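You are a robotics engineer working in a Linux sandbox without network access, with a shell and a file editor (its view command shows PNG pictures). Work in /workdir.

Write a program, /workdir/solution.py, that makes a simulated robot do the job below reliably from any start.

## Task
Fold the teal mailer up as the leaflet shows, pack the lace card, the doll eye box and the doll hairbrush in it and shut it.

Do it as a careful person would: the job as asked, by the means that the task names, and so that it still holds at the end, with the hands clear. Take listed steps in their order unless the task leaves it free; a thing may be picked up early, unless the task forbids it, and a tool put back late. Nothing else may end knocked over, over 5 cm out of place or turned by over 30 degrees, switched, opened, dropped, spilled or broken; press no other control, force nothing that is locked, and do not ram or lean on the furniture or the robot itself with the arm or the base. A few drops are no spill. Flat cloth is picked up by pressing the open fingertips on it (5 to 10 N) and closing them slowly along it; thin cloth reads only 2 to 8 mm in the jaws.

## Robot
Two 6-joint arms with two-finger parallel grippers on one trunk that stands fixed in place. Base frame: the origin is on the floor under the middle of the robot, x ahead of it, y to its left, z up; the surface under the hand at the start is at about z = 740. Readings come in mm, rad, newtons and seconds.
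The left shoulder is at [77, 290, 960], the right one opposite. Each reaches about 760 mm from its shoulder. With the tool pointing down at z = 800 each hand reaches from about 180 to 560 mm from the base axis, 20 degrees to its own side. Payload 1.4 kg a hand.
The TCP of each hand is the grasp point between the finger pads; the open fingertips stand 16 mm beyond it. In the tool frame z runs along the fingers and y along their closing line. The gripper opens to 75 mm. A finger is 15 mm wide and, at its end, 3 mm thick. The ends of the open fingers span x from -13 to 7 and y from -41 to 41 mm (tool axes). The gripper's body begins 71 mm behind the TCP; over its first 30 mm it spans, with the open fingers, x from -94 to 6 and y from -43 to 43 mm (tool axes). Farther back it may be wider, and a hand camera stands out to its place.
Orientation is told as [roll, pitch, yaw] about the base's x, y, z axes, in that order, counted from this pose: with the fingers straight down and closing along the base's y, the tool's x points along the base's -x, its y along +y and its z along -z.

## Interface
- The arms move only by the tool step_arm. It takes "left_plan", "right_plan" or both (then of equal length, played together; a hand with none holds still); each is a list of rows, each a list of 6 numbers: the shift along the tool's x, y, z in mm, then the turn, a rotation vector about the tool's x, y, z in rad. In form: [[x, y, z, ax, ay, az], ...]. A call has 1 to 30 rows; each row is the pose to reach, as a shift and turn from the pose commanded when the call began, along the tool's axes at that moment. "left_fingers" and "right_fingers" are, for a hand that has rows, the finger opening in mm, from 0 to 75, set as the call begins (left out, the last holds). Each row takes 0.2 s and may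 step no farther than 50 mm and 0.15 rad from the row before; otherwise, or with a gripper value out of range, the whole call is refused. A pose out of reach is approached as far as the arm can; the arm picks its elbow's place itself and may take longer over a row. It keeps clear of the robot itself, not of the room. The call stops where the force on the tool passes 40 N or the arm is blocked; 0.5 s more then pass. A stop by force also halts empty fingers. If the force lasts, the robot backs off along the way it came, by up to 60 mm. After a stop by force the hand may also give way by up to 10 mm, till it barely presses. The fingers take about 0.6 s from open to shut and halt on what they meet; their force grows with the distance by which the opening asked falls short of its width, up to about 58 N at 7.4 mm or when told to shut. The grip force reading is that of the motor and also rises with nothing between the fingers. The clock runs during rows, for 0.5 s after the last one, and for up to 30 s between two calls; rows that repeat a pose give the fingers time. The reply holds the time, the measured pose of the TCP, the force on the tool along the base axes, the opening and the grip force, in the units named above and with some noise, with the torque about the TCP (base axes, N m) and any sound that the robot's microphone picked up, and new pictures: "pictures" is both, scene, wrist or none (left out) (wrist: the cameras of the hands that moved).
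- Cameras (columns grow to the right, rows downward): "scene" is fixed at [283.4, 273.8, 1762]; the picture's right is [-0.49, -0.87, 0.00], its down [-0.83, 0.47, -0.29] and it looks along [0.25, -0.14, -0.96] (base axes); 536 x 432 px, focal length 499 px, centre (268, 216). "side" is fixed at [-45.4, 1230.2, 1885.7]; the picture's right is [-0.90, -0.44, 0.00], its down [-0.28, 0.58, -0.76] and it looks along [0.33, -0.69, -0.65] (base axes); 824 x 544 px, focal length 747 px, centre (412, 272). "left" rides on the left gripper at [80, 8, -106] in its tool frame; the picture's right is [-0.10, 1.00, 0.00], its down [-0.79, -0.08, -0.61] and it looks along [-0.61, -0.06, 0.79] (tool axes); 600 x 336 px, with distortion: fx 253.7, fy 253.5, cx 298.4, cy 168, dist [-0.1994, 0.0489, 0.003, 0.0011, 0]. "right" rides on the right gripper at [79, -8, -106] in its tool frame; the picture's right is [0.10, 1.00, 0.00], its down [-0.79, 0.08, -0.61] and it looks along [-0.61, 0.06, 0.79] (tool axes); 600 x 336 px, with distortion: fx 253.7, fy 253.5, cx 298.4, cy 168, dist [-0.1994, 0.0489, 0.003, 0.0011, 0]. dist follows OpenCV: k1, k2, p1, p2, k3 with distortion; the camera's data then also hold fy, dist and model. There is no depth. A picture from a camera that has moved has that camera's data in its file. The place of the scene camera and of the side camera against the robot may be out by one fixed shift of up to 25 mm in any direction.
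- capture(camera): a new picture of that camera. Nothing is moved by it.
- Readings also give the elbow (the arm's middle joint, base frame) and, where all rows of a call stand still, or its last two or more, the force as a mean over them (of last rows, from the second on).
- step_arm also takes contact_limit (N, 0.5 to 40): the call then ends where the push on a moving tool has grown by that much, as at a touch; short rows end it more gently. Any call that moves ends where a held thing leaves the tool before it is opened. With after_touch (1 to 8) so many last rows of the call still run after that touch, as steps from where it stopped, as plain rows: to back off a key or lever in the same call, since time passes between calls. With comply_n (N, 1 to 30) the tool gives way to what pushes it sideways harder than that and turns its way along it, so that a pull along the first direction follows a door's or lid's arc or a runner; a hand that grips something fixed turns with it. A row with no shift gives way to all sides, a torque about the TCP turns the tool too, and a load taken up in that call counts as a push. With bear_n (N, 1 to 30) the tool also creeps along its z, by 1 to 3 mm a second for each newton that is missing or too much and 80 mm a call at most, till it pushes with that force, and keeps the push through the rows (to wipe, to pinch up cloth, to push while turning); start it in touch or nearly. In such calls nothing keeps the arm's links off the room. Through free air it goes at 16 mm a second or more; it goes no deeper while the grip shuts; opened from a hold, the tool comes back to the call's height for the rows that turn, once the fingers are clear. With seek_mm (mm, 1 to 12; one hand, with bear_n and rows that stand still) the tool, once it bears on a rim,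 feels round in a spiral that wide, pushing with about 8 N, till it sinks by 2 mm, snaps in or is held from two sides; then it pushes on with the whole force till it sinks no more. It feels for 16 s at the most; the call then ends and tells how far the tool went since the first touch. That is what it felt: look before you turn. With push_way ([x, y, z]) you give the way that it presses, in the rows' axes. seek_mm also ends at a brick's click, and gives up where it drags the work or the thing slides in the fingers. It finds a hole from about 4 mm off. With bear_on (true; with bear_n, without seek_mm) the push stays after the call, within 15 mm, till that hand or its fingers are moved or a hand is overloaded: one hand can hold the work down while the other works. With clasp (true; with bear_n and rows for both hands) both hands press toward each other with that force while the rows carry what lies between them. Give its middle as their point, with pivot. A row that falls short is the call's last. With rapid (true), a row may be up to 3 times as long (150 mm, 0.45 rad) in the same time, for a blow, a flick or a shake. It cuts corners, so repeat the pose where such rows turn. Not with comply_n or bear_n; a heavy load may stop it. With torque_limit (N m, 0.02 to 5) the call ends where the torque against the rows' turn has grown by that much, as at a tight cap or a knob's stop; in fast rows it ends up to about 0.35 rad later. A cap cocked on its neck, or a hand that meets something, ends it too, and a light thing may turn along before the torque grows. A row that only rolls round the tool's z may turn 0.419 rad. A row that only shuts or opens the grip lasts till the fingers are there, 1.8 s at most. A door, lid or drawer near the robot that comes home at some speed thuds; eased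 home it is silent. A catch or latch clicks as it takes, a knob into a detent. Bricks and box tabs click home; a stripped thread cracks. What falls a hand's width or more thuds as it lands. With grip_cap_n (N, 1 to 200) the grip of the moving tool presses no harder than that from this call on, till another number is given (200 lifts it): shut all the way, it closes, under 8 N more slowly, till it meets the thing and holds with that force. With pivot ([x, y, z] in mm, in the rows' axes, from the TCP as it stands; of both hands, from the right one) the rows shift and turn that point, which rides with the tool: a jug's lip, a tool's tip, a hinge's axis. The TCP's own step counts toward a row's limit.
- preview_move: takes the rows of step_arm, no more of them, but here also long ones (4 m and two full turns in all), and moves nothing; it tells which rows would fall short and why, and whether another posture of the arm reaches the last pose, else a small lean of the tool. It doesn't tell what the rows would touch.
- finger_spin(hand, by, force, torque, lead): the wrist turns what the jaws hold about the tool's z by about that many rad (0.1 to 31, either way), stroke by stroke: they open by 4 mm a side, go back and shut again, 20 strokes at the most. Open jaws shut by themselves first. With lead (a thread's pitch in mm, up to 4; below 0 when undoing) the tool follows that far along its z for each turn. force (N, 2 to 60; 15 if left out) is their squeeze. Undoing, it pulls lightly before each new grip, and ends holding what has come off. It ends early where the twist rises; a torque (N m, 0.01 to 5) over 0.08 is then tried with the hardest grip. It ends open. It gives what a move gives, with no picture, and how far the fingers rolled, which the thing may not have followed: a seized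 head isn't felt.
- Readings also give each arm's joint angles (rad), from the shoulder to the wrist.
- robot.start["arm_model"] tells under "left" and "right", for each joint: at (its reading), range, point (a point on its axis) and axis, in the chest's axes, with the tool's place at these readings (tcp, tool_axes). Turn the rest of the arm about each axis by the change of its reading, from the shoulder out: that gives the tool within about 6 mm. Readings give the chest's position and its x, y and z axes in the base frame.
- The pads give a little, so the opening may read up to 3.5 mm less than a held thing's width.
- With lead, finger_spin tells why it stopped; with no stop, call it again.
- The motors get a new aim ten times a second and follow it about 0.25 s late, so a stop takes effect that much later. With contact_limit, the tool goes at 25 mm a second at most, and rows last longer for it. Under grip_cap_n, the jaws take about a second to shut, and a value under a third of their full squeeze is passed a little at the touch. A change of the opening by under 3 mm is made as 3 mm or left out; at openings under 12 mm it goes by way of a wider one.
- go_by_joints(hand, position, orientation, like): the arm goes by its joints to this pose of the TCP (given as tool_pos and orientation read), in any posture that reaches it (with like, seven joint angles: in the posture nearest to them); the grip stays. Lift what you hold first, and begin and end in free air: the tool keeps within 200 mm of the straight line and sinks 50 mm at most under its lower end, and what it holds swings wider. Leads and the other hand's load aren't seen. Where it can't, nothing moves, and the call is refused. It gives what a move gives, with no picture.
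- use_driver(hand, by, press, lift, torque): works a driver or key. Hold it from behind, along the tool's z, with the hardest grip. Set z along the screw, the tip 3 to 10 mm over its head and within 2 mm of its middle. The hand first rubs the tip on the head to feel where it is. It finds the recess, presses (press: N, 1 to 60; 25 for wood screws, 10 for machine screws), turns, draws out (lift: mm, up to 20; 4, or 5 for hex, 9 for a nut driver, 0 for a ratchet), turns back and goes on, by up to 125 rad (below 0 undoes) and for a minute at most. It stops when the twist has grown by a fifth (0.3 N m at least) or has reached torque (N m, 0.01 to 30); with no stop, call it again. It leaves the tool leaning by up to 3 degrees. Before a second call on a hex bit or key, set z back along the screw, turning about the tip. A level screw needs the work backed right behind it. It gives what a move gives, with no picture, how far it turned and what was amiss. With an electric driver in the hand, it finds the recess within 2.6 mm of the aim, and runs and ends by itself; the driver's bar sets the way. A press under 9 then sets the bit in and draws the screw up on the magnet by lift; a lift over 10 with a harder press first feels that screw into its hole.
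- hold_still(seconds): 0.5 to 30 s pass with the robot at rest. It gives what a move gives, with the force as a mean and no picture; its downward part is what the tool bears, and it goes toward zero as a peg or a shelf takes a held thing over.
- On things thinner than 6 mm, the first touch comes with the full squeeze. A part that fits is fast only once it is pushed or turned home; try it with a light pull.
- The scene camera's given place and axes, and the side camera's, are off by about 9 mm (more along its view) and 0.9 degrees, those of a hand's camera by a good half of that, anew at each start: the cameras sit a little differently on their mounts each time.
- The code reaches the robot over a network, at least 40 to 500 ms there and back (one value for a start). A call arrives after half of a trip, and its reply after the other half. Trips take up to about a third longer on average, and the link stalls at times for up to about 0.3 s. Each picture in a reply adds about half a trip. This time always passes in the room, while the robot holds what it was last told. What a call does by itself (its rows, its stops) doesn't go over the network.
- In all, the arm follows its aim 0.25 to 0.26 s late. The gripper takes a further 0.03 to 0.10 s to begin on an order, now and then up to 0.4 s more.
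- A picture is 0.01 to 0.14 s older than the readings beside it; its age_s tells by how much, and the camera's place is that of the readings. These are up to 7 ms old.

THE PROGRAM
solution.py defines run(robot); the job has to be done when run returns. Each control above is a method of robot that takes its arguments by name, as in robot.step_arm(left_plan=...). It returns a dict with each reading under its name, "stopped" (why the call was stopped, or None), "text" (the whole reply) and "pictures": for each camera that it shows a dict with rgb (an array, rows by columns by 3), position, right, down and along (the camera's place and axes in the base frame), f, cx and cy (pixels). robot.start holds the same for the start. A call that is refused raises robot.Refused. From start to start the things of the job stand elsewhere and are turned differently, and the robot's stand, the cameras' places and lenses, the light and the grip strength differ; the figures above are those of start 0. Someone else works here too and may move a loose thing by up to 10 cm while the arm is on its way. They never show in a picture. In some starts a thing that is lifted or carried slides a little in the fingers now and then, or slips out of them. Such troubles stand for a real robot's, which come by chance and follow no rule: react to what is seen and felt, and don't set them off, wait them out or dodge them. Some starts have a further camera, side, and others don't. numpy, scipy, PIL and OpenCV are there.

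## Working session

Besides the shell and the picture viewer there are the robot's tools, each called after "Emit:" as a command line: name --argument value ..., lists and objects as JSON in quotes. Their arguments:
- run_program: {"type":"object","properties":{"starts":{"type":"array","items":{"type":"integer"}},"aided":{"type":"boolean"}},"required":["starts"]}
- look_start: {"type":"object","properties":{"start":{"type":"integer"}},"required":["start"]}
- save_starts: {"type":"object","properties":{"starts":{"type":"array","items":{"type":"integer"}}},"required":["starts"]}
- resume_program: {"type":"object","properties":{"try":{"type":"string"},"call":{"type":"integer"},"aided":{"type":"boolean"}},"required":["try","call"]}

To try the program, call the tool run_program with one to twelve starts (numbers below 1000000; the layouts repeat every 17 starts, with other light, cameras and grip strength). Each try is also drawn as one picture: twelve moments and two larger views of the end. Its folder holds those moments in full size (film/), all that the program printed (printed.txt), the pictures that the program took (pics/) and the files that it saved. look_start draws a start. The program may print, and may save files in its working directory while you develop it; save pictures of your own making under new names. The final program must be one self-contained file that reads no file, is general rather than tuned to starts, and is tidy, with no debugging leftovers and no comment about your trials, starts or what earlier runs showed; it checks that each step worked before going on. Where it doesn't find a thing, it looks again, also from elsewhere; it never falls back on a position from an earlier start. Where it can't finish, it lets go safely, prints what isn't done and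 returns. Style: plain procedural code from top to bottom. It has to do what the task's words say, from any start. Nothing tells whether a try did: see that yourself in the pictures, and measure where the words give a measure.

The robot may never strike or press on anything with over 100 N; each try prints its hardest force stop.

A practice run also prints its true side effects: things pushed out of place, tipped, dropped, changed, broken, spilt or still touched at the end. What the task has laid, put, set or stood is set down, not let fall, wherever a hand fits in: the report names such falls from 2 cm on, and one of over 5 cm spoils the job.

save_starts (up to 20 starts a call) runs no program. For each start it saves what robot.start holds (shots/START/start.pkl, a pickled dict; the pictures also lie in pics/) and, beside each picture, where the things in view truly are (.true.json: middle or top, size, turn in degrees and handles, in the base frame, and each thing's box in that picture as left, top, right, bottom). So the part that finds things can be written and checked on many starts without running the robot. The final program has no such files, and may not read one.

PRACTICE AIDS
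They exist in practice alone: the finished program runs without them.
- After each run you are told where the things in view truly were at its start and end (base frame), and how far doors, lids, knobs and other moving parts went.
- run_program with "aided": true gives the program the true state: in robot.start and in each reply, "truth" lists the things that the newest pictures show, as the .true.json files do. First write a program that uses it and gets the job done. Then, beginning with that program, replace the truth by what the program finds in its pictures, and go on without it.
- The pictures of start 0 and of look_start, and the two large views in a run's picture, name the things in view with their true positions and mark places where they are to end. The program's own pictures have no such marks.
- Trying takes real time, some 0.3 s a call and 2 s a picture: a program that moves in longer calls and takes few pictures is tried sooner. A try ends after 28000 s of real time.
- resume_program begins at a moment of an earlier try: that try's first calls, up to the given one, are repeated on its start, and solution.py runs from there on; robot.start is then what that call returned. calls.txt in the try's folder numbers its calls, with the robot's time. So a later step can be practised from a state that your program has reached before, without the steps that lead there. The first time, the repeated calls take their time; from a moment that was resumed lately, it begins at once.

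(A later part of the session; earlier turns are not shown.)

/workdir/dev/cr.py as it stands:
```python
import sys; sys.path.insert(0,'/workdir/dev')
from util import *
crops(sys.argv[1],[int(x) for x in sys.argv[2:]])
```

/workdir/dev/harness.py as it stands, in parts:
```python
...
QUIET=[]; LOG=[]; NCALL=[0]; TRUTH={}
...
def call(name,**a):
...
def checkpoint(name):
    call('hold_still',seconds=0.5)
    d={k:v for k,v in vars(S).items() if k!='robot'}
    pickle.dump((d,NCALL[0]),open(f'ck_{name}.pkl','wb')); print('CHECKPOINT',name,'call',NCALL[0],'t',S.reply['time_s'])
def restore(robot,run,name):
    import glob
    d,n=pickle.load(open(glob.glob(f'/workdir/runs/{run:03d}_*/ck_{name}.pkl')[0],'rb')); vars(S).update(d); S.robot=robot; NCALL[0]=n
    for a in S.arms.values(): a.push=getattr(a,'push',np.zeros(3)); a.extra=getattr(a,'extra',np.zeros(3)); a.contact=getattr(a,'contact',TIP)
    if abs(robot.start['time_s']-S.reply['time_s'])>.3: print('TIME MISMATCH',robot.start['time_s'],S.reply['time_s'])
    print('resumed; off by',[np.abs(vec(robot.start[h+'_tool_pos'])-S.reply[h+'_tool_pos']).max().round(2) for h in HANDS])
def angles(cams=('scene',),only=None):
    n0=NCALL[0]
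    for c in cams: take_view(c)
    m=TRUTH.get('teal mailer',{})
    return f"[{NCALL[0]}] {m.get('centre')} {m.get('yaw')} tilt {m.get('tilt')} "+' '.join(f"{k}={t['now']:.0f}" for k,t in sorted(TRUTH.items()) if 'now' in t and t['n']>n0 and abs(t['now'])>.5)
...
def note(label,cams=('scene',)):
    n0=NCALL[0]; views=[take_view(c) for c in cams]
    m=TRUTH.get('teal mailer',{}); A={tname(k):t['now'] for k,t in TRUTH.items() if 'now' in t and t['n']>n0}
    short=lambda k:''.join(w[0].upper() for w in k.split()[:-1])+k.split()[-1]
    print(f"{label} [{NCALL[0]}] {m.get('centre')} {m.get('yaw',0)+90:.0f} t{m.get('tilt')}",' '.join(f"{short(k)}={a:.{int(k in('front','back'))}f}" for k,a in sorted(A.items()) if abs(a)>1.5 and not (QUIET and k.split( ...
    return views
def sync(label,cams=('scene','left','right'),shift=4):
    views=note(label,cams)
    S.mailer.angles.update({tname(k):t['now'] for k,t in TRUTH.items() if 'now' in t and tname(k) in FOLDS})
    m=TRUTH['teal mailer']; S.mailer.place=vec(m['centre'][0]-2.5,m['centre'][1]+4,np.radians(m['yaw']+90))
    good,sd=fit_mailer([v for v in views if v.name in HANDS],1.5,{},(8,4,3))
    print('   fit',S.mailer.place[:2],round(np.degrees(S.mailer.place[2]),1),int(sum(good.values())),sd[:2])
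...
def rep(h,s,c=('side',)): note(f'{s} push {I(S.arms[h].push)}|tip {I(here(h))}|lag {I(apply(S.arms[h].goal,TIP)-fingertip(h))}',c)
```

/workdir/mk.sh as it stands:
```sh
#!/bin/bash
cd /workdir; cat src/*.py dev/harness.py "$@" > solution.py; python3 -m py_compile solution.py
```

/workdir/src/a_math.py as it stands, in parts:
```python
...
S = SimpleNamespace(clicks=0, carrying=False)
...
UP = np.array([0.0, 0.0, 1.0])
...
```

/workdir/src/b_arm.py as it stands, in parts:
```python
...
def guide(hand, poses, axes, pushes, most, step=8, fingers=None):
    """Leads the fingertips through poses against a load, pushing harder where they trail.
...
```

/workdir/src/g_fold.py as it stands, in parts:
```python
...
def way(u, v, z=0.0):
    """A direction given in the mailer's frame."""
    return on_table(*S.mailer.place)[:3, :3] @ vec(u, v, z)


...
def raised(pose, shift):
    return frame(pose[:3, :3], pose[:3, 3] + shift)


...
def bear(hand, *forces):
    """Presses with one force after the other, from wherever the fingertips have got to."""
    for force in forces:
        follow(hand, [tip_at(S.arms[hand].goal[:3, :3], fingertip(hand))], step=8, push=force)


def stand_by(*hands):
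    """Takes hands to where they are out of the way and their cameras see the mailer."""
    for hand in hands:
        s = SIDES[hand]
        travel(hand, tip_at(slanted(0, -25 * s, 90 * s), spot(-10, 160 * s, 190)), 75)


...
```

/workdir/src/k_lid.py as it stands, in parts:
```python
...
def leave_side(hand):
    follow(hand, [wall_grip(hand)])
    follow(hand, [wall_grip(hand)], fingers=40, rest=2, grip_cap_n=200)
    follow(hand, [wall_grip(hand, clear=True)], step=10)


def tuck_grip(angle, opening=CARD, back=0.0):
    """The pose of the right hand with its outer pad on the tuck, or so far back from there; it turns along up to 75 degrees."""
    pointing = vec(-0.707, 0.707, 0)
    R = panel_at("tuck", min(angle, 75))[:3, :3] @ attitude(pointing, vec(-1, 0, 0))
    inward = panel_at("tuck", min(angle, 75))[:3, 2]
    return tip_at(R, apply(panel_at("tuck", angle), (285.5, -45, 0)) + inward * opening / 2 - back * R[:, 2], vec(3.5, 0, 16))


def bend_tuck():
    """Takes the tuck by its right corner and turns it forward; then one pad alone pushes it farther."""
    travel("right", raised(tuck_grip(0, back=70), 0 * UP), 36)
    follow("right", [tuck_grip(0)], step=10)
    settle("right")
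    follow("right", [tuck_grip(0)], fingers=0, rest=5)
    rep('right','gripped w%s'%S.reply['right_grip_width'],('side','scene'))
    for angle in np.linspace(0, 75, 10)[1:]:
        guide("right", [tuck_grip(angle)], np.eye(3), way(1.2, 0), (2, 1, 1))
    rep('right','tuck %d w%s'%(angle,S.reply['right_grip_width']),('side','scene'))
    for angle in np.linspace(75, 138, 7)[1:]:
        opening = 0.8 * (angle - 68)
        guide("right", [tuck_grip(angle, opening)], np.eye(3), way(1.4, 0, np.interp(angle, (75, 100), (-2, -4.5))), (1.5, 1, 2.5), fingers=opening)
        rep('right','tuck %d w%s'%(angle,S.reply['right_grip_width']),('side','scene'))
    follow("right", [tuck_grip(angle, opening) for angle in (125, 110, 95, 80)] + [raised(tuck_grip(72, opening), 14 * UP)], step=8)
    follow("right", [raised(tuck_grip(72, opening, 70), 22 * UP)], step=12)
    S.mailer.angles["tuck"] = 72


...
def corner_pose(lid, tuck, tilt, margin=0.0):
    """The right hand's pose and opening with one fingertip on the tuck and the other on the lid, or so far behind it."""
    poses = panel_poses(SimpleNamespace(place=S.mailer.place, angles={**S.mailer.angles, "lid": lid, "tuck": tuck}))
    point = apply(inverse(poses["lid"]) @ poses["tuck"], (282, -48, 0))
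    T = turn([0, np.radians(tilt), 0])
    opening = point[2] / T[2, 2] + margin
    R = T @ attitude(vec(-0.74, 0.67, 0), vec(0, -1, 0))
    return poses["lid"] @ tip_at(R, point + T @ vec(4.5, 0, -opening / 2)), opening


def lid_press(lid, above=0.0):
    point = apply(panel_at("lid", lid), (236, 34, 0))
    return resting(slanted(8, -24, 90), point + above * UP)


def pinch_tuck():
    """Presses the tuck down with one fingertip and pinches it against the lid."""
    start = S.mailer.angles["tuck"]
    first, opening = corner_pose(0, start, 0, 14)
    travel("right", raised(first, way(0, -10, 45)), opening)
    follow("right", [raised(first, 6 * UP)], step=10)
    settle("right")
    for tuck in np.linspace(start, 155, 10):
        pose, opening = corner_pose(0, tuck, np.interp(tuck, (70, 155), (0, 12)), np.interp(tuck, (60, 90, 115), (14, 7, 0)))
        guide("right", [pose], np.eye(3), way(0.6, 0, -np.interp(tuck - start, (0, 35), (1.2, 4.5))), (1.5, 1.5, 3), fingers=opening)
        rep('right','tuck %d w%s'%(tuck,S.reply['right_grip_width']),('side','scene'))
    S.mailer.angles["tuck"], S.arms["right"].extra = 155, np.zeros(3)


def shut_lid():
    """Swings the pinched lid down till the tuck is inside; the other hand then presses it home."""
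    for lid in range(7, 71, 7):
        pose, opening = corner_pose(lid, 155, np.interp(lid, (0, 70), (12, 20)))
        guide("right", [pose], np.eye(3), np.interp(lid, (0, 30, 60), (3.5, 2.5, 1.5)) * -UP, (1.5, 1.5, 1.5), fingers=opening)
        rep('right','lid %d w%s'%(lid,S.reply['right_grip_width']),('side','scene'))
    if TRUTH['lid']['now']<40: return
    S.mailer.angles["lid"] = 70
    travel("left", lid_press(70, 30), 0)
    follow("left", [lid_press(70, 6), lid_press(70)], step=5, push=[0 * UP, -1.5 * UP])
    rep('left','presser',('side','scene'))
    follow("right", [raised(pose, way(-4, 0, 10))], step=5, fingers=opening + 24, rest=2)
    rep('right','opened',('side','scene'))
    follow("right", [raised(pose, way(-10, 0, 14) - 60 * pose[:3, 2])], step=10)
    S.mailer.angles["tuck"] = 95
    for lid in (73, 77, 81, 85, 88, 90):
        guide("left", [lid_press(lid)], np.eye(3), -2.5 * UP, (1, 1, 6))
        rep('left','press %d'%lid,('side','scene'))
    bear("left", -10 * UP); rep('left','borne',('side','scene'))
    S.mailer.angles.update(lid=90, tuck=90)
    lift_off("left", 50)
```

Emit:
resume_program --try "048_start5" --call 546 --aided true

```text
start 5: the program ran to its end; ended at 1097 s after 261 calls; force stops 0; side effects: none; picture: runs/055_start5/film.png
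truly, at the start (base frame, mm): teal mailer middle [386.0, 19.0, 741.0], turned -92.0 degrees; lace card middle [515.0, -240.0, 748.0], turned 31.0 degrees; teal mailer inside top [390.0, 19.0, 743.0], turned -92.0 degrees; doll eye box middle [673.0, -175.0, 748.0], turned -64.0 degrees; doll hairbrush middle [595.0, -211.0, 748.0], turned -94.0 degrees; teal mailer front wall middle [288.0, 23.0, 741.0], turned to 0.0 degrees (shut 90.0, open 0.0); teal mailer left front ear middle [293.0, 145.0, 741.0], turned to -0.0 degrees (shut 90.0, open 0.0); teal mailer right front ear middle [285.0, -100.0, 741.0], turned to -0.0 degrees (shut 90.0, open 0.0); teal mailer left outer wall middle [391.0, 154.0, 741.0], turned to 0.0 degrees (shut 90.0, open 0.0); teal mailer right outer wall middle [381.0, -116.0, 741.0], turned to -0.0 degrees (shut 90.0, open 0.0); teal mailer left wall top middle [392.0, 194.0, 741.0], turned to 0.0 degrees (shut 90.0, open 0.0); pinned hair strip middle [335.0, -358.0, 756.0], turned 180.0 degrees; teal mailer back wall middle [484.0, 15.0, 741.0], turned to -0.0 degrees (shut 90.0, open 0.0); pinned hair strip middle [335.0, -646.0, 756.0], turned 0.0 degrees; teal mailer right wall top middle [379.0, -156.0, 741.0], turned to 0.0 degrees (shut 90.0, open 0.0); teal mailer left inner wall middle [393.0, 233.0, 741.0], turned to 0.0 degrees (shut 90.0, open 0.0)
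truly, at the end (base frame, mm): teal mailer middle [408.0, 103.0, 741.0], turned -85.0 degrees; lace card middle [515.0, -240.0, 748.0], turned 31.0 degrees; doll eye box middle [673.0, -175.0, 748.0], turned -64.0 degrees; doll hairbrush middle [595.0, -211.0, 748.0], turned -94.0 degrees; teal mailer left wall top middle [400.0, 198.0, 815.0], turned to 76.6 degrees (shut 90.0, open 0.0); teal mailer right wall top middle [416.0, 9.0, 814.0], turned to 91.2 degrees (shut 90.0, open 0.0); teal mailer left lid wing middle [397.0, 188.0, 800.0], turned to 93.1 degrees (shut 90.0, open 0.0); teal mailer right lid wing middle [411.0, 16.0, 800.0], turned to 89.2 degrees (shut 90.0, open 0.0); teal mailer left outer wall middle [400.0, 202.0, 778.0], turned to 89.8 degrees (shut 90.0, open 0.0); teal mailer left inner wall middle [400.0, 195.0, 780.0], turned to 102.7 degrees (shut 90.0, open 0.0); teal mailer right outer wall middle [416.0, 5.0, 778.0], turned to 89.6 degrees (shut 90.0, open 0.0); teal mailer lid middle [409.0, 104.0, 826.0], turned to 77.6 degrees (shut 90.0, open 0.0); teal mailer tuck flap middle [350.0, 99.0, 805.0], turned to 99.9 degrees (shut 90.0, open 0.0); teal mailer back wall middle [468.0, 108.0, 778.0], turned to 91.0 degrees (shut 90.0, open 0.0); teal mailer front wall middle [346.0, 98.0, 778.0], turned to 89.3 degrees (shut 90.0, open 0.0); pinned hair strip middle [391.0, -358.0, 756.0], turned -180.0 degrees
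truly, parts that move: teal mailer front wall turns from 90 (shut) to 0 (open) degrees: 0 at the start, 0 to 89.9 on the way, 89.3 at the end; teal mailer left front ear turns from 90 (shut) to 0 (open) degrees: -0 at the start, -0 to 90 on the way, 89.6 at the end; teal mailer right front ear turns from 90 (shut) to 0 (open) degrees: -0 at the start, -0 to 90 on the way, 89.5 at the end; teal mailer left outer wall turns from 90 (shut) to 0 (open) degrees: 0 at the start, 0 to 90.3 on the way, 89.8 at the end; teal mailer right outer wall turns from 90 (shut) to 0 (open) degrees: -0 at the start, -0 to 90.3 on the way, 89.6 at the end; teal mailer left wall top turns from 90 (shut) to 0 (open) degrees: 0 at the start, 0 to 79.2 on the way, 76.6 at the end; teal mailer back wall turns from 90 (shut) to 0 (open) degrees: -0 at the start, -0 to 91.1 on the way, 91 at the end; teal mailer right wall top turns from 90 (shut) to 0 (open) degrees: 0 at the start, 0 to 93.5 on the way, 91.2 at the end
17 Rwing=87 tuck=152 F [-3 -1 -2] [6 2 6]
lid 35 w15.0 push -0 1 -4|tip 10 -48 160|lag -5 -0 -10 [753] [405.0, 95.0, 741.0] 0 t0 Lwing=93 lid=25 Rwing=87 tuck=152 F [-3  0 -1] [3 0 6]
lid 42 w15.0 push -0 2 -4|tip -3 -44 150|lag -1 -4 -7 [756] [406.0, 99.0, 741.0] 0 t0 Lwing=93 lid=36 Rwing=88 tuck=152 F [-4 -1 -1] [3 0 5]
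lid 49 w15.2 push -0 1 -3|tip -13 -44 140|lag 1 -4 -6 [759] [406.0, 99.0, 741.0] 0 t0 Lwing=93 lid=44 Rwing=88 tuck=152 F [-3 -1  0] [2 1 5]
lid 56 w15.2 push 0 1 -3|tip -19 -42 129|lag 2 -6 -4 [762] [408.0, 101.0, 741.0] 0 t0 Lwing=93 lid=52 Rwing=88 tuck=152 F [-2 -1 -2] [ 1 -2  4]
lid 63 w15.2 push 0 1 -3|tip -26 -43 114|lag 3 -5 0 [765] [408.0, 101.0, 741.0] 0 t0 Lwing=93 lid=62 Rwing=89 tuck=152 F [-2  0 -1] [1 0 4]
lid 70 w15.2 push 1 0 -3|tip -30 -44 103|lag 2 -4 1 [768] [409.0, 100.0, 741.0] 0 t0 Lwing=93 lid=70 Rwing=89 tuck=152 F [-3  0  0] [1 1 4]
presser push -0 -0 -2|tip -37 35 109|lag 5 -1 6 [772] [409.0, 98.0, 741.0] 0 t0 Lwing=93 lid=72 Rwing=89 tuck=152 F [0 0 4] [1 2 3]
opened push 0 0 0|tip -33 -50 110|lag 2 2 3 [775] [414.0, 100.0, 741.0] 4 t0 Lwing=93 lid=72 Rwing=89 tuck=103 F [2 0 3] [ 2  3 -2]
press 73 push 0 0 -2|tip -37 35 106|lag 3 -1 3 [779] [414.0, 101.0, 742.0] 4 t0 Lwing=93 lid=74 Rwing=89 tuck=102 F [ 4 -2  1] [ 3  2 -2]
press 77 push 0 0 -2|tip -38 35 100|lag 2 -1 3 [782] [414.0, 101.0, 742.0] 4 t0 Lwing=93 lid=77 Rwing=89 tuck=100 F [1 1 4] [ 4  2 -2]
press 81 push 0 0 -1|tip -39 35 92|lag 2 -1 4 [785] [414.0, 101.0, 742.0] 4 t0 Lwing=93 lid=82 tuck=97 F [1 0 3] [ 2  3 -1]
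press 85 push -0 0 -1|tip -40 35 87|lag 1 -1 2 [788] [414.0, 101.0, 741.0] 4 t0 Lwing=93 lid=84 tuck=95 F [1 0 4] [ 2  2 -2]
press 88 push -0 -0 -0|tip -40 35 82|lag 1 -1 1 [791] [414.0, 101.0, 741.0] 4 t0 Lwing=93 lid=87 tuck=93 F [1 1 3] [ 1  2 -1]
press 90 push -0 -0 -0|tip -40 35 79|lag 1 -1 1 [794] [414.0, 101.0, 741.0] 4 t0 Lwing=93 lid=89 tuck=92 F [-1  1  5] [ 2  1 -2]
borne push -0 -0 -10|tip -46 38 74|lag 6 -3 5 [797] [408.0, 103.0, 741.0] 5 t0 Lwing=93 lid=91 tuck=91 F [0 0 6] [ 2  3 -2]
shut [803] [408.0, 103.0, 741.0] 5 t0 back=91.0 front=89.3 LFear=90 Linner=103 Louter=90 Ltop=77 Lwing=93 lid=78 RFear=90 Rinner=88 Router=90 Rtop=91 Rwing=89 tuck=100 F [-4  0 -1] [-4 -2 -1]
   fit [403.9 106.8] 4.8 259 [0.6 0.6]
later [806] [408.0, 103.0, 741.0] 5 t0 back=91.0 front=89.3 Linner=103 Louter=90 Ltop=77 Lwing=93 lid=78 Router=90 Rtop=91 Rwing=89 tuck=100 F [-4  0 -1] [-5 -2 -1]
CHECKPOINT shut call 807 t 1096.5
real 228 cpu 4
```

```bash
cd /workdir; head -44 runs/055_start5/printed.txt | cut -c1-150; python3 dev/cr.py 55 796 802 803 806
```

```text
resumed; off by [np.float64(0.1), np.float64(0.1)]
True
shifted [560] [401.0, 95.0, 742.0] 0 t0 Lwing=22 F [ 0 -1  0] [-2 -4  6]
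   fit [397.9  97.4] -0.2 97 [0.8 0.7]
wing 21 w75.0 push -1 -1 0|tip 85 140 134|lag 3 -1 3 [566] [401.0, 95.0, 741.0] -1 t0 Lwing=26 F [ 3  2 -1] [-2 -3  6]
wing 61 w74.9 push 0 -1 1|tip 64 120 137|lag -1 -2 0 [572] [401.0, 95.0, 743.0] 0 t1 Lwing=58 F [ 6  4 -3] [-2 -3  8]
wing 111 w59.0 push 1 -1 1|tip 51 74 135|lag -1 -1 -1 [579] [401.0, 95.0, 742.0] -1 t1 Lwing=114 F [-4  1  2] [-1 -2  7]
wing 165 w12.5 push 1 -1 0|tip 58 44 133|lag -1 -2 -0 [588] [402.0, 95.0, 742.0] -1 t0 Lwing=169 F [-6 -1  1] [-2 -3  6]
lwing [603] [403.0, 94.0, 741.0] 0 t0 Lwing=93 F [3 1 1] [-2  0 -2]
   fit [399.2  97.8] -0.3 272 [0.5 0.5]
True
wing 0 w74.9 push -1 0 0|tip 100 -145 129|lag 4 1 4 [616] [403.0, 94.0, 741.0] 0 t0 Lwing=93 Rwing=8 F [-3  2  7] [ 5  0 -2]
wing 40 w74.7 push -1 1 1|tip 75 -138 133|lag -3 3 1 [622] [403.0, 94.0, 742.0] -1 t0 Lwing=94 Rwing=31 F [-3  2  8] [ 4 -1 -3]
wing 90 w71.7 push 0 2 1|tip 54 -95 136|lag -1 0 -2 [629] [403.0, 94.0, 742.0] -1 t0 Lwing=93 Rwing=86 F [-2  2  8] [-2 -3  0]
wing 165 w13.4 push 1 1 -0|tip 60 -43 132|lag -3 1 -0 [641] [404.0, 94.0, 742.0] 0 t0 Lwing=93 Rwing=167 F [-2  2  7] [-2 -3  0]
rwing [650] [404.0, 94.0, 741.0] 0 t0 Lwing=93 Rwing=93 F [-3  2  8] [ 0  0 -2]
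   fit [400.8  99.8] 0.0 134 [0.8 0.7]
CHECKPOINT rwing call 651 t 965.2
gripped w2.1 push 0 0 0|tip 63 -43 228|lag 0 1 1 [660] [404.0, 94.0, 742.0] 0 t0 Lwing=93 Rwing=93 F [-1  2  7] [4 1 2]
tuck 75 w2.1 push 2 1 -0|tip 30 -42 204|lag -1 0 -1 [671] [405.0, 94.0, 742.0] 0 t0 Lwing=93 Rwing=93 tuck=74 F [-2  1  7] [ 0 -2  4]
tuck 85 w14.4 push 2 1 -3|tip 28 -42 196|lag -2 -0 -5 [674] [405.0, 94.0, 741.0] 0 t0 Lwing=93 lid=2 Rwing=93 tuck=72 F [-1  0  8] [2 1 5]
tuck 96 w22.9 push 2 1 -5|tip 27 -42 189|lag -2 -0 -8 [677] [405.0, 94.0, 741.0] 0 t0 Lwing=93 lid=3 Rwing=93 tuck=76 F [-1  0  7] [0 0 8]
tuck 106 w31.4 push 1 1 -6|tip 26 -41 182|lag -1 -1 -10 [680] [405.0, 94.0, 741.0] 0 t0 Lwing=93 lid=2 Rwing=93 tuck=84 F [-1  1  6] [-2 -1  9]
tuck 117 w40.0 push 1 1 -6|tip 26 -41 165|lag -1 -1 -4 [683] [405.0, 94.0, 741.0] 0 t0 Lwing=93 lid=2 Rwing=93 tuck=111 F [-1  1  6] [-2 -2  8]
tuck 127 w48.5 push 1 1 -6|tip 28 -41 153|lag -1 -1 -1 [686] [405.0, 94.0, 741.0] 0 t0 Lwing=93 lid=3 Rwing=93 tuck=131 F [-1  1  8] [-2 -4  9]
tuck 138 w56.2 push 1 1 -6|tip 18 -48 104|lag 12 6 40 [689] [405.0, 94.0, 741.0] 0 t0 Lwing=93 lid=-2 Rwing=89 F [-1  0  5] [-5 -1  2]
tuck [695] [405.0, 94.0, 741.0] 0 t0 Lwing=93 Rwing=87 tuck=56 F [-1  1  7] [-5 -1 -1]
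   fit [401.5  99.1] 0.1 128 [0.8 0.7]
CHECKPOINT tuck call 696 t 1009.9
tuck 56 w39.0 push 1 0 -1|tip 60 -48 211|lag 1 -0 3 [706] [405.0, 94.0, 741.0] 0 t0 Lwing=93 Rwing=87 tuck=64 F [0 1 6] [1 0 2]
tuck 67 w39.0 push 1 -0 -2|tip 60 -48 202|lag -2 0 8 [709] [405.0, 94.0, 741.0] 0 t0 Lwing=93 Rwing=87 tuck=81 F [-2  1  8] [7 4 3]
tuck 78 w39.0 push 0 -1 -2|tip 59 -50 202|lag -3 2 2 [712] [405.0, 94.0, 741.0] 0 t0 Lwing=93 Rwing=87 tuck=81 F [-1  1  7] [ 2  0 -1]
tuck 89 w38.9 push -0 -0 -3|tip 58 -50 197|lag -4 2 1 [715] [405.0, 94.0, 741.0] 0 t0 Lwing=93 Rwing=87 tuck=90 F [-1  0  6] [-8 -3 -1]
tuck 100 w33.9 push -0 -0 -3|tip 54 -50 191|lag -1 2 1 [718] [405.0, 94.0, 741.0] 0 t0 Lwing=93 Rwing=87 tuck=104 F [0 2 7] [4 2 4]
tuck 111 w30.1 push -0 -0 -3|tip 48 -52 186|lag 4 4 1 [721] [405.0, 94.0, 741.0] 0 t0 Lwing=93 Rwing=87 tuck=109 F [-1  1  8] [-2 -1  3]
tuck 122 w27.0 push -0 0 -3|tip 49 -49 181|lag 4 1 0 [724] [405.0, 94.0, 741.0] 0 t0 Lwing=93 Rwing=87 tuck=121 F [-1  2  6] [-2 -1  3]
tuck 133 w22.1 push 0 0 -3|tip 53 -50 180|lag 1 2 -3 [727] [405.0, 94.0, 741.0] 0 t0 Lwing=93 Rwing=87 tuck=129 F [-1  2  6] [-4 -3  4]
tuck 144 w19.5 push 0 1 -3|tip 56 -51 179|lag 0 3 -6 [730] [405.0, 94.0, 741.0] 0 t0 Lwing=93 Rwing=87 tuck=135 F [0 1 8] [-10  -5   4]
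tuck 155 w14.9 push 1 1 -4|tip 55 -49 177|lag 3 1 -7 [733] [405.0, 94.0, 741.0] 0 t0 Lwing=93 Rwing=87 tuck=147 F [0 1 6] [-7 -5  6]
CHECKPOINT pinch call 734 t 1037.7
lid 7 w14.7 push 0 0 -3|tip 48 -49 173|lag -1 1 -5 [741] [405.0, 94.0, 741.0] 0 t0 Lwing=93 lid=5 Rwing=87 tuck=151 F [-4 -1 -1] [6 2 7]
lid 14 w15.0 push 0 0 -4|tip 39 -49 172|lag -3 1 -6 [744] [405.0, 94.0, 741.0] 0 t0 Lwing=93 lid=8 Rwing=87 tuck=151 F [-3  0 -2] [7 2 6]
lid 21 w15.0 push -0 1 -4|tip 30 -48 169|lag -5 0 -7 [747] [405.0, 94.0, 741.0] 0 t0 Lwing=93 lid=13 Rwing=87 tuck=152 F [-4 -1 -1] [5 1 7]
lid 28 w15.0 push -0 1 -4|tip 22 -48 166|lag -7 0 -10 [750] [405.0, 94.0, 741.0] 0 t0 Lwing=93 lid=17 Rwing=87 tuck=152 F [-3 -1 -2] [6 2 6]
```

View /workdir/tmp/a.png

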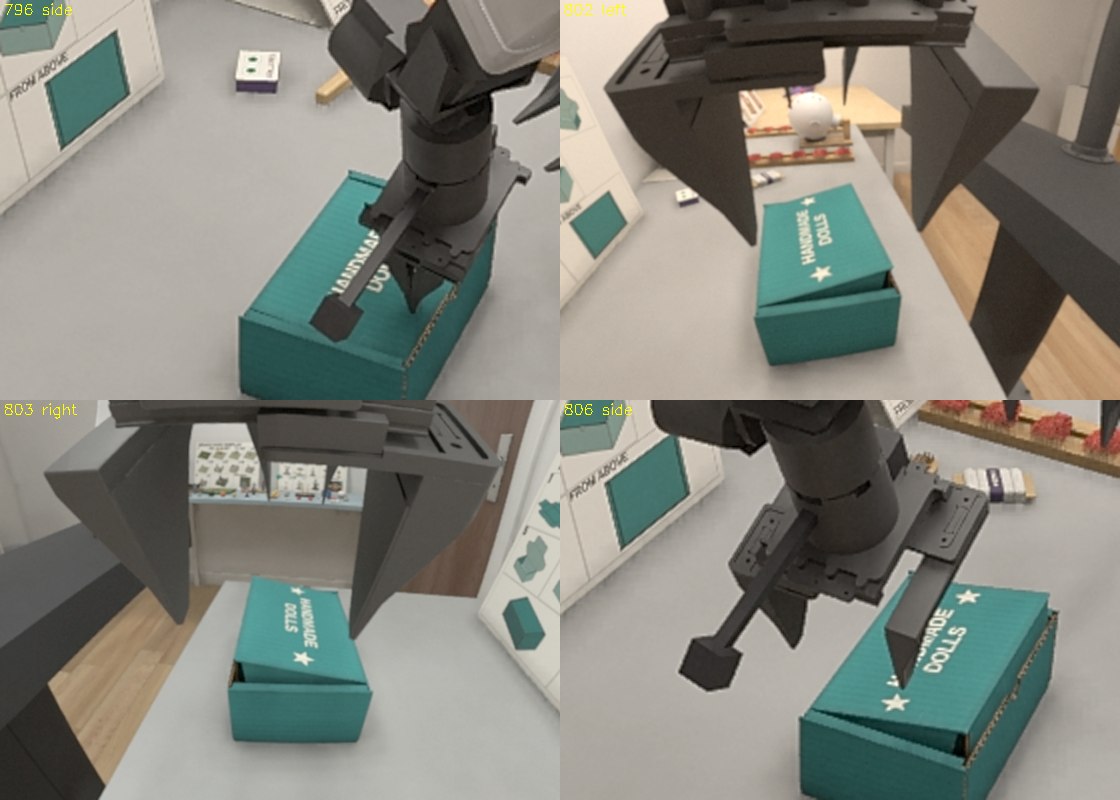

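```bash
cd /workdir && python3 - <<'E'
s=open('src/k_lid.py').read()
s=s.replace('(285.5, -45, 0)','(294, -42, 0)')
s=s.replace('np.linspace(75, 138, 7)','np.linspace(75, 108, 6)').replace('way(1.4, 0, np.interp(angle, (75, 100), (-2, -4.5))), (1.5, 1, 2.5)','way(1.2, 0, -3.8), (1.5, 1, 2)')
s=s.replace('for angle in (125, 110, 95, 80)] + [raised(tuck_grip(72, opening), 14 * UP)]','for angle in (95, 80)] + [raised(tuck_grip(72, opening), 8 * UP)]').replace('raised(tuck_grip(72, opening, 70), 22 * UP)','raised(tuck_grip(72, opening, 70), 10 * UP)').replace('angles["tuck"] = 72','angles["tuck"] = 56')
s=s.replace('(282, -48, 0)','(286, -48, 0)').replace('np.linspace(start, 155, 10)','np.linspace(start, 119, 8)').replace('np.interp(tuck, (70, 155), (0, 12))','np.interp(tuck, (60, 119), (0, 14))').replace('(1.2, 4.5)','(1.2, 3)').replace('= 155, np.zeros','= 119, np.zeros')
s=s.replace('corner_pose(lid, 155, np.interp(lid, (0, 70), (12, 20)))','corner_pose(lid, 119, np.interp(lid, (0, 30, 70), (14, 24, 28)))')
s=s.replace('np.interp(lid, (0, 30, 60), (3.5, 2.5, 1.5)) * -UP','way(np.interp(lid, (0, 30, 60), (-0.5, 0.3, 0.6)), 0, -np.interp(lid, (0, 30, 60), (4, 4, 2.5)))')
s=s.replace('''    for lid in (73, 77, 81, 85, 88, 90):
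        guide("left", [lid_press(lid)], np.eye(3), -2.5 * UP, (1, 1, 6))
        rep('left','press %d'%lid,('side','scene'))
    bear("left", -10 * UP)''','''    for lid in (75, 80, 85, 90):
        guide("left", [lid_press(lid)], np.eye(3), -1.5 * UP, (1, 1, 3))
    rep('left','press %d'%lid,('side','scene'))
    bear("left", -6 * UP)''')
open('src/k_lid.py','w').write(s)
E
cat > dev/e18.py <<'E'
def main(robot):
    restore(robot,55,'rwing'); QUIET.extend('front back ear inner outer top wing'.split())
    bend_tuck(); stand_by('right'); sync('tuck',('right','scene','side')); checkpoint('tuck')
    if S.mailer.angles['tuck']<45: return
    pinch_tuck(); checkpoint('pinch')
    if TRUTH['tuck flap']['now']<100: return
    leave_side('left'); stand_by('left'); shut_lid(); stand_by('left','right'); QUIET.clear(); sync('shut'); call('hold_still',seconds=5); note('later',('scene','side')); checkpoint('shut')
E
./mk.sh dev/e18.py
```

```text
(no output)
```

Emit:
resume_program --try "055_start5" --call 651 --aided true

```text
start 5: the program ran to its end; ended at 1083 s after 133 calls; force stops 0; side effects: none; picture: runs/056_start5/film.png
truly, at the start (base frame, mm): teal mailer middle [386.0, 19.0, 741.0], turned -92.0 degrees; lace card middle [515.0, -240.0, 748.0], turned 31.0 degrees; teal mailer inside top [390.0, 19.0, 743.0], turned -92.0 degrees; doll eye box middle [673.0, -175.0, 748.0], turned -64.0 degrees; doll hairbrush middle [595.0, -211.0, 748.0], turned -94.0 degrees; teal mailer front wall middle [288.0, 23.0, 741.0], turned to 0.0 degrees (shut 90.0, open 0.0); teal mailer left front ear middle [293.0, 145.0, 741.0], turned to -0.0 degrees (shut 90.0, open 0.0); teal mailer right front ear middle [285.0, -100.0, 741.0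], turned to -0.0 degrees (shut 90.0, open 0.0); teal mailer left outer wall middle [391.0, 154.0, 741.0], turned to 0.0 degrees (shut 90.0, open 0.0); teal mailer right outer wall middle [381.0, -116.0, 741.0], turned to -0.0 degrees (shut 90.0, open 0.0); teal mailer left wall top middle [392.0, 194.0, 741.0], turned to 0.0 degrees (shut 90.0, open 0.0); pinned hair strip middle [335.0, -358.0, 756.0], turned 180.0 degrees; teal mailer back wall middle [484.0, 15.0, 741.0], turned to -0.0 degrees (shut 90.0, open 0.0); pinned hair strip middle [335.0, -646.0, 756.0], turned 0.0 degrees; teal mailer right wall top middle [379.0, -156.0, 741.0], turned to 0.0 degrees (shut 90.0, open 0.0); teal mailer left inner wall middle [393.0, 233.0, 741.0], turned to 0.0 degrees (shut 90.0, open 0.0)
truly, at the end (base frame, mm): lace card middle [515.0, -240.0, 748.0], turned 31.0 degrees; doll eye box middle [673.0, -175.0, 748.0], turned -64.0 degrees; doll hairbrush middle [595.0, -211.0, 748.0], turned -94.0 degrees; teal mailer right wall top middle [411.0, -4.0, 814.0], turned to 91.2 degrees (shut 90.0, open 0.0); teal mailer left wall top middle [413.0, 186.0, 815.0], turned to 76.3 degrees (shut 90.0, open 0.0); teal mailer right lid wing middle [412.0, 6.0, 785.0], turned to 93.1 degrees (shut 90.0, open 0.0); teal mailer right outer wall middle [410.0, -7.0, 778.0], turned to 89.6 degrees (shut 90.0, open 0.0); teal mailer right inner wall middle [411.0, 0.0, 778.0], turned to 88.2 degrees (shut 90.0, open 0.0); teal mailer left outer wall middle [413.0, 190.0, 778.0], turned to 89.8 degrees (shut 90.0, open 0.0); teal mailer left lid wing middle [415.0, 177.0, 785.0], turned to 93.0 degrees (shut 90.0, open 0.0); teal mailer left inner wall middle [413.0, 183.0,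 780.0], turned to 102.9 degrees (shut 90.0, open 0.0); teal mailer lid middle [412.0, 91.0, 812.0], turned to 91.3 degrees (shut 90.0, open 0.0); teal mailer front wall middle [350.0, 92.0, 778.0], turned to 89.3 degrees (shut 90.0, open 0.0); teal mailer back wall middle [473.0, 90.0, 778.0], turned to 90.9 degrees (shut 90.0, open 0.0); pinned hair strip middle [391.0, -358.0, 756.0], turned -180.0 degrees; pinned hair strip middle [447.0, -358.0, 756.0], turned -180.0 degrees
truly, parts that move: teal mailer front wall turns from 90 (shut) to 0 (open) degrees: 0 at the start, 0 to 89.9 on the way, 89.3 at the end; teal mailer left front ear turns from 90 (shut) to 0 (open) degrees: -0 at the start, -0 to 90 on the way, 89.6 at the end; teal mailer right front ear turns from 90 (shut) to 0 (open) degrees: -0 at the start, -0 to 90 on the way, 89.5 at the end; teal mailer left outer wall turns from 90 (shut) to 0 (open) degrees: 0 at the start, 0 to 90.3 on the way, 89.8 at the end; teal mailer right outer wall turns from 90 (shut) to 0 (open) degrees: -0 at the start, -0 to 90.3 on the way, 89.6 at the end; teal mailer left wall top turns from 90 (shut) to 0 (open) degrees: 0 at the start, 0 to 79.2 on the way, 76.3 at the end; teal mailer back wall turns from 90 (shut) to 0 (open) degrees: -0 at the start, -0 to 91.1 on the way, 90.9 at the end; teal mailer right wall top turns from 90 (shut) to 0 (open) degrees: 0 at the start, 0 to 93.5 on the way, 91.2 at the end
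 -1 -0 -4 [716] [405.0, 94.0, 741.0] 0 t0 lid=2 tuck=93 F [-2  1  7] [-6 -3  2]
tuck 110 w35.0 push -0 0 -3|tip 48 -48 188|lag 2 -0 -4 [719] [405.0, 94.0, 741.0] 0 t0 lid=2 tuck=100 F [-1  1  7] [-6 -2  2]
tuck 119 w32.2 push -0 0 -4|tip 47 -48 184|lag 4 0 -5 [722] [405.0, 94.0, 741.0] 0 t0 lid=2 tuck=106 F [-1  1  6] [-9 -4  3]
CHECKPOINT pinch call 723 t 1027.2
lid 7 w32.2 push -0 0 -4|tip 30 -47 174|lag 9 -1 2 [730] [407.0, 95.0, 741.0] -1 t0 lid=11 tuck=117 F [-3 -2 -1] [7 3 5]
lid 14 w32.2 push 1 -0 -4|tip 26 -48 174|lag 1 -0 -2 [733] [407.0, 95.0, 741.0] -1 t0 lid=12 tuck=117 F [-4  0 -1] [6 4 6]
lid 21 w32.2 push 1 -0 -4|tip 17 -48 170|lag -2 -0 -4 [736] [407.0, 95.0, 741.0] -1 t0 lid=17 tuck=118 F [-2 -1 -1] [6 4 5]
lid 28 w32.3 push 1 0 -5|tip 7 -48 163|lag -2 -0 -4 [739] [407.0, 95.0, 741.0] -1 t0 lid=24 tuck=118 F [-4  0 -1] [3 2 6]
lid 35 w32.5 push 1 0 -5|tip -4 -48 154|lag -0 0 -3 [742] [407.0, 95.0, 741.0] -1 t0 lid=31 tuck=119 F [-3 -2 -2] [3 2 6]
lid 42 w32.6 push 1 1 -5|tip -13 -48 145|lag 0 -0 -3 [745] [407.0, 95.0, 741.0] -1 t0 lid=39 tuck=119 F [-4 -1 -1] [2 1 7]
lid 49 w32.8 push 2 1 -5|tip -22 -46 134|lag 2 -2 -1 [748] [409.0, 96.0, 741.0] -1 t0 lid=47 tuck=118 F [-4 -2 -1] [1 0 4]
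lid 56 w33.9 push 2 1 -4|tip -25 -50 120|lag -1 2 1 [751] [414.0, 93.0, 741.0] -1 t0 lid=56 tuck=114 F [-3  0 -1] [2 3 2]
lid 63 w33.9 push 2 1 -4|tip -31 -51 105|lag 0 3 6 [754] [415.0, 91.0, 741.0] -1 t0 lid=66 tuck=112 F [-3 -1 -2] [ 0 -1  4]
lid 70 w33.9 push 1 1 -3|tip -36 -51 91|lag 1 3 7 [757] [415.0, 90.0, 741.0] -1 t0 lid=74 tuck=109 F [-2  0 -1] [ 1 -2  5]
presser push -0 -0 -2|tip -39 37 108|lag 7 -3 7 [761] [416.0, 89.0, 742.0] -1 t0 lid=74 tuck=109 F [1 1 1] [1 0 4]
opened push 0 0 0|tip -37 -50 110|lag -2 2 -1 [764] [415.0, 89.0, 741.0] -2 t0 lid=75 tuck=101 F [1 0 2] [ 1  1 -2]
press 90 push 0 -0 0|tip -40 35 79|lag 1 -1 1 [771] [416.0, 88.0, 741.0] -2 t0 lid=89 tuck=91 F [0 2 2] [ 3  2 -1]
borne push -0 -0 -6|tip -45 38 74|lag 5 -3 5 [774] [412.0, 91.0, 742.0] -1 t0 lid=91 tuck=88 F [ 1 -1  3] [2 2 0]
shut [780] [412.0, 91.0, 741.0] -1 t0 back=90.9 front=89.3 LFear=90 Linner=103 Louter=90 Ltop=76 Lwing=93 lid=91 RBear=90 RFear=90 Rinner=88 Router=90 Rtop=91 Rwing=93 F [-4 -1 -2] [-5 -1 -2]
   fit [408.4  95. ] -1.1 212 [0.6 0.6]
later [783] [412.0, 91.0, 741.0] -1 t0 back=90.9 front=89.3 Linner=103 Louter=90 Ltop=76 Lwing=93 lid=91 Rinner=88 Router=90 Rtop=91 Rwing=93 F [-4  0 -2] [-5 -2  0]
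CHECKPOINT shut call 784 t 1083.3
real 115 cpu 2
```

```bash
cd /workdir && wc -l src/*.py dev/*.py && cat mk.sh
```

```text
    87 src/a_math.py
   242 src/b_arm.py
    89 src/c_mailer.py
   219 src/d_vision.py
    33 src/d_vision2.py
    56 src/e_start.py
   160 src/f_hand.py
   148 src/g_fold.py
    66 src/h_walls.py
   129 src/i_sides.py
   136 src/k_lid.py
    37 dev/bot.py
     3 dev/cr.py
    20 dev/e1.py
     5 dev/e10.py
     6 dev/e11.py
    11 dev/e12.py
    17 dev/e13.py
     8 dev/e14.py
     3 dev/e15.py
     6 dev/e16.py
     4 dev/e17.py
     7 dev/e18.py
     9 dev/e2.py
    12 dev/e3.py
    17 dev/e4.py
    25 dev/e5.py
    13 dev/e6.py
    22 dev/e7.py
    21 dev/e8.py
     9 dev/e9.py
    67 dev/fit0.py
    30 dev/fit1.py
    64 dev/fit2.py
    55 dev/harness.py
    43 dev/kin.py
     8 dev/lg.py
    82 dev/off.py
    15 dev/show.py
    32 dev/util.py
  2016 total
#!/bin/bash
cd /workdir; cat src/*.py dev/harness.py "$@" > solution.py; python3 -m py_compile solution.py
```

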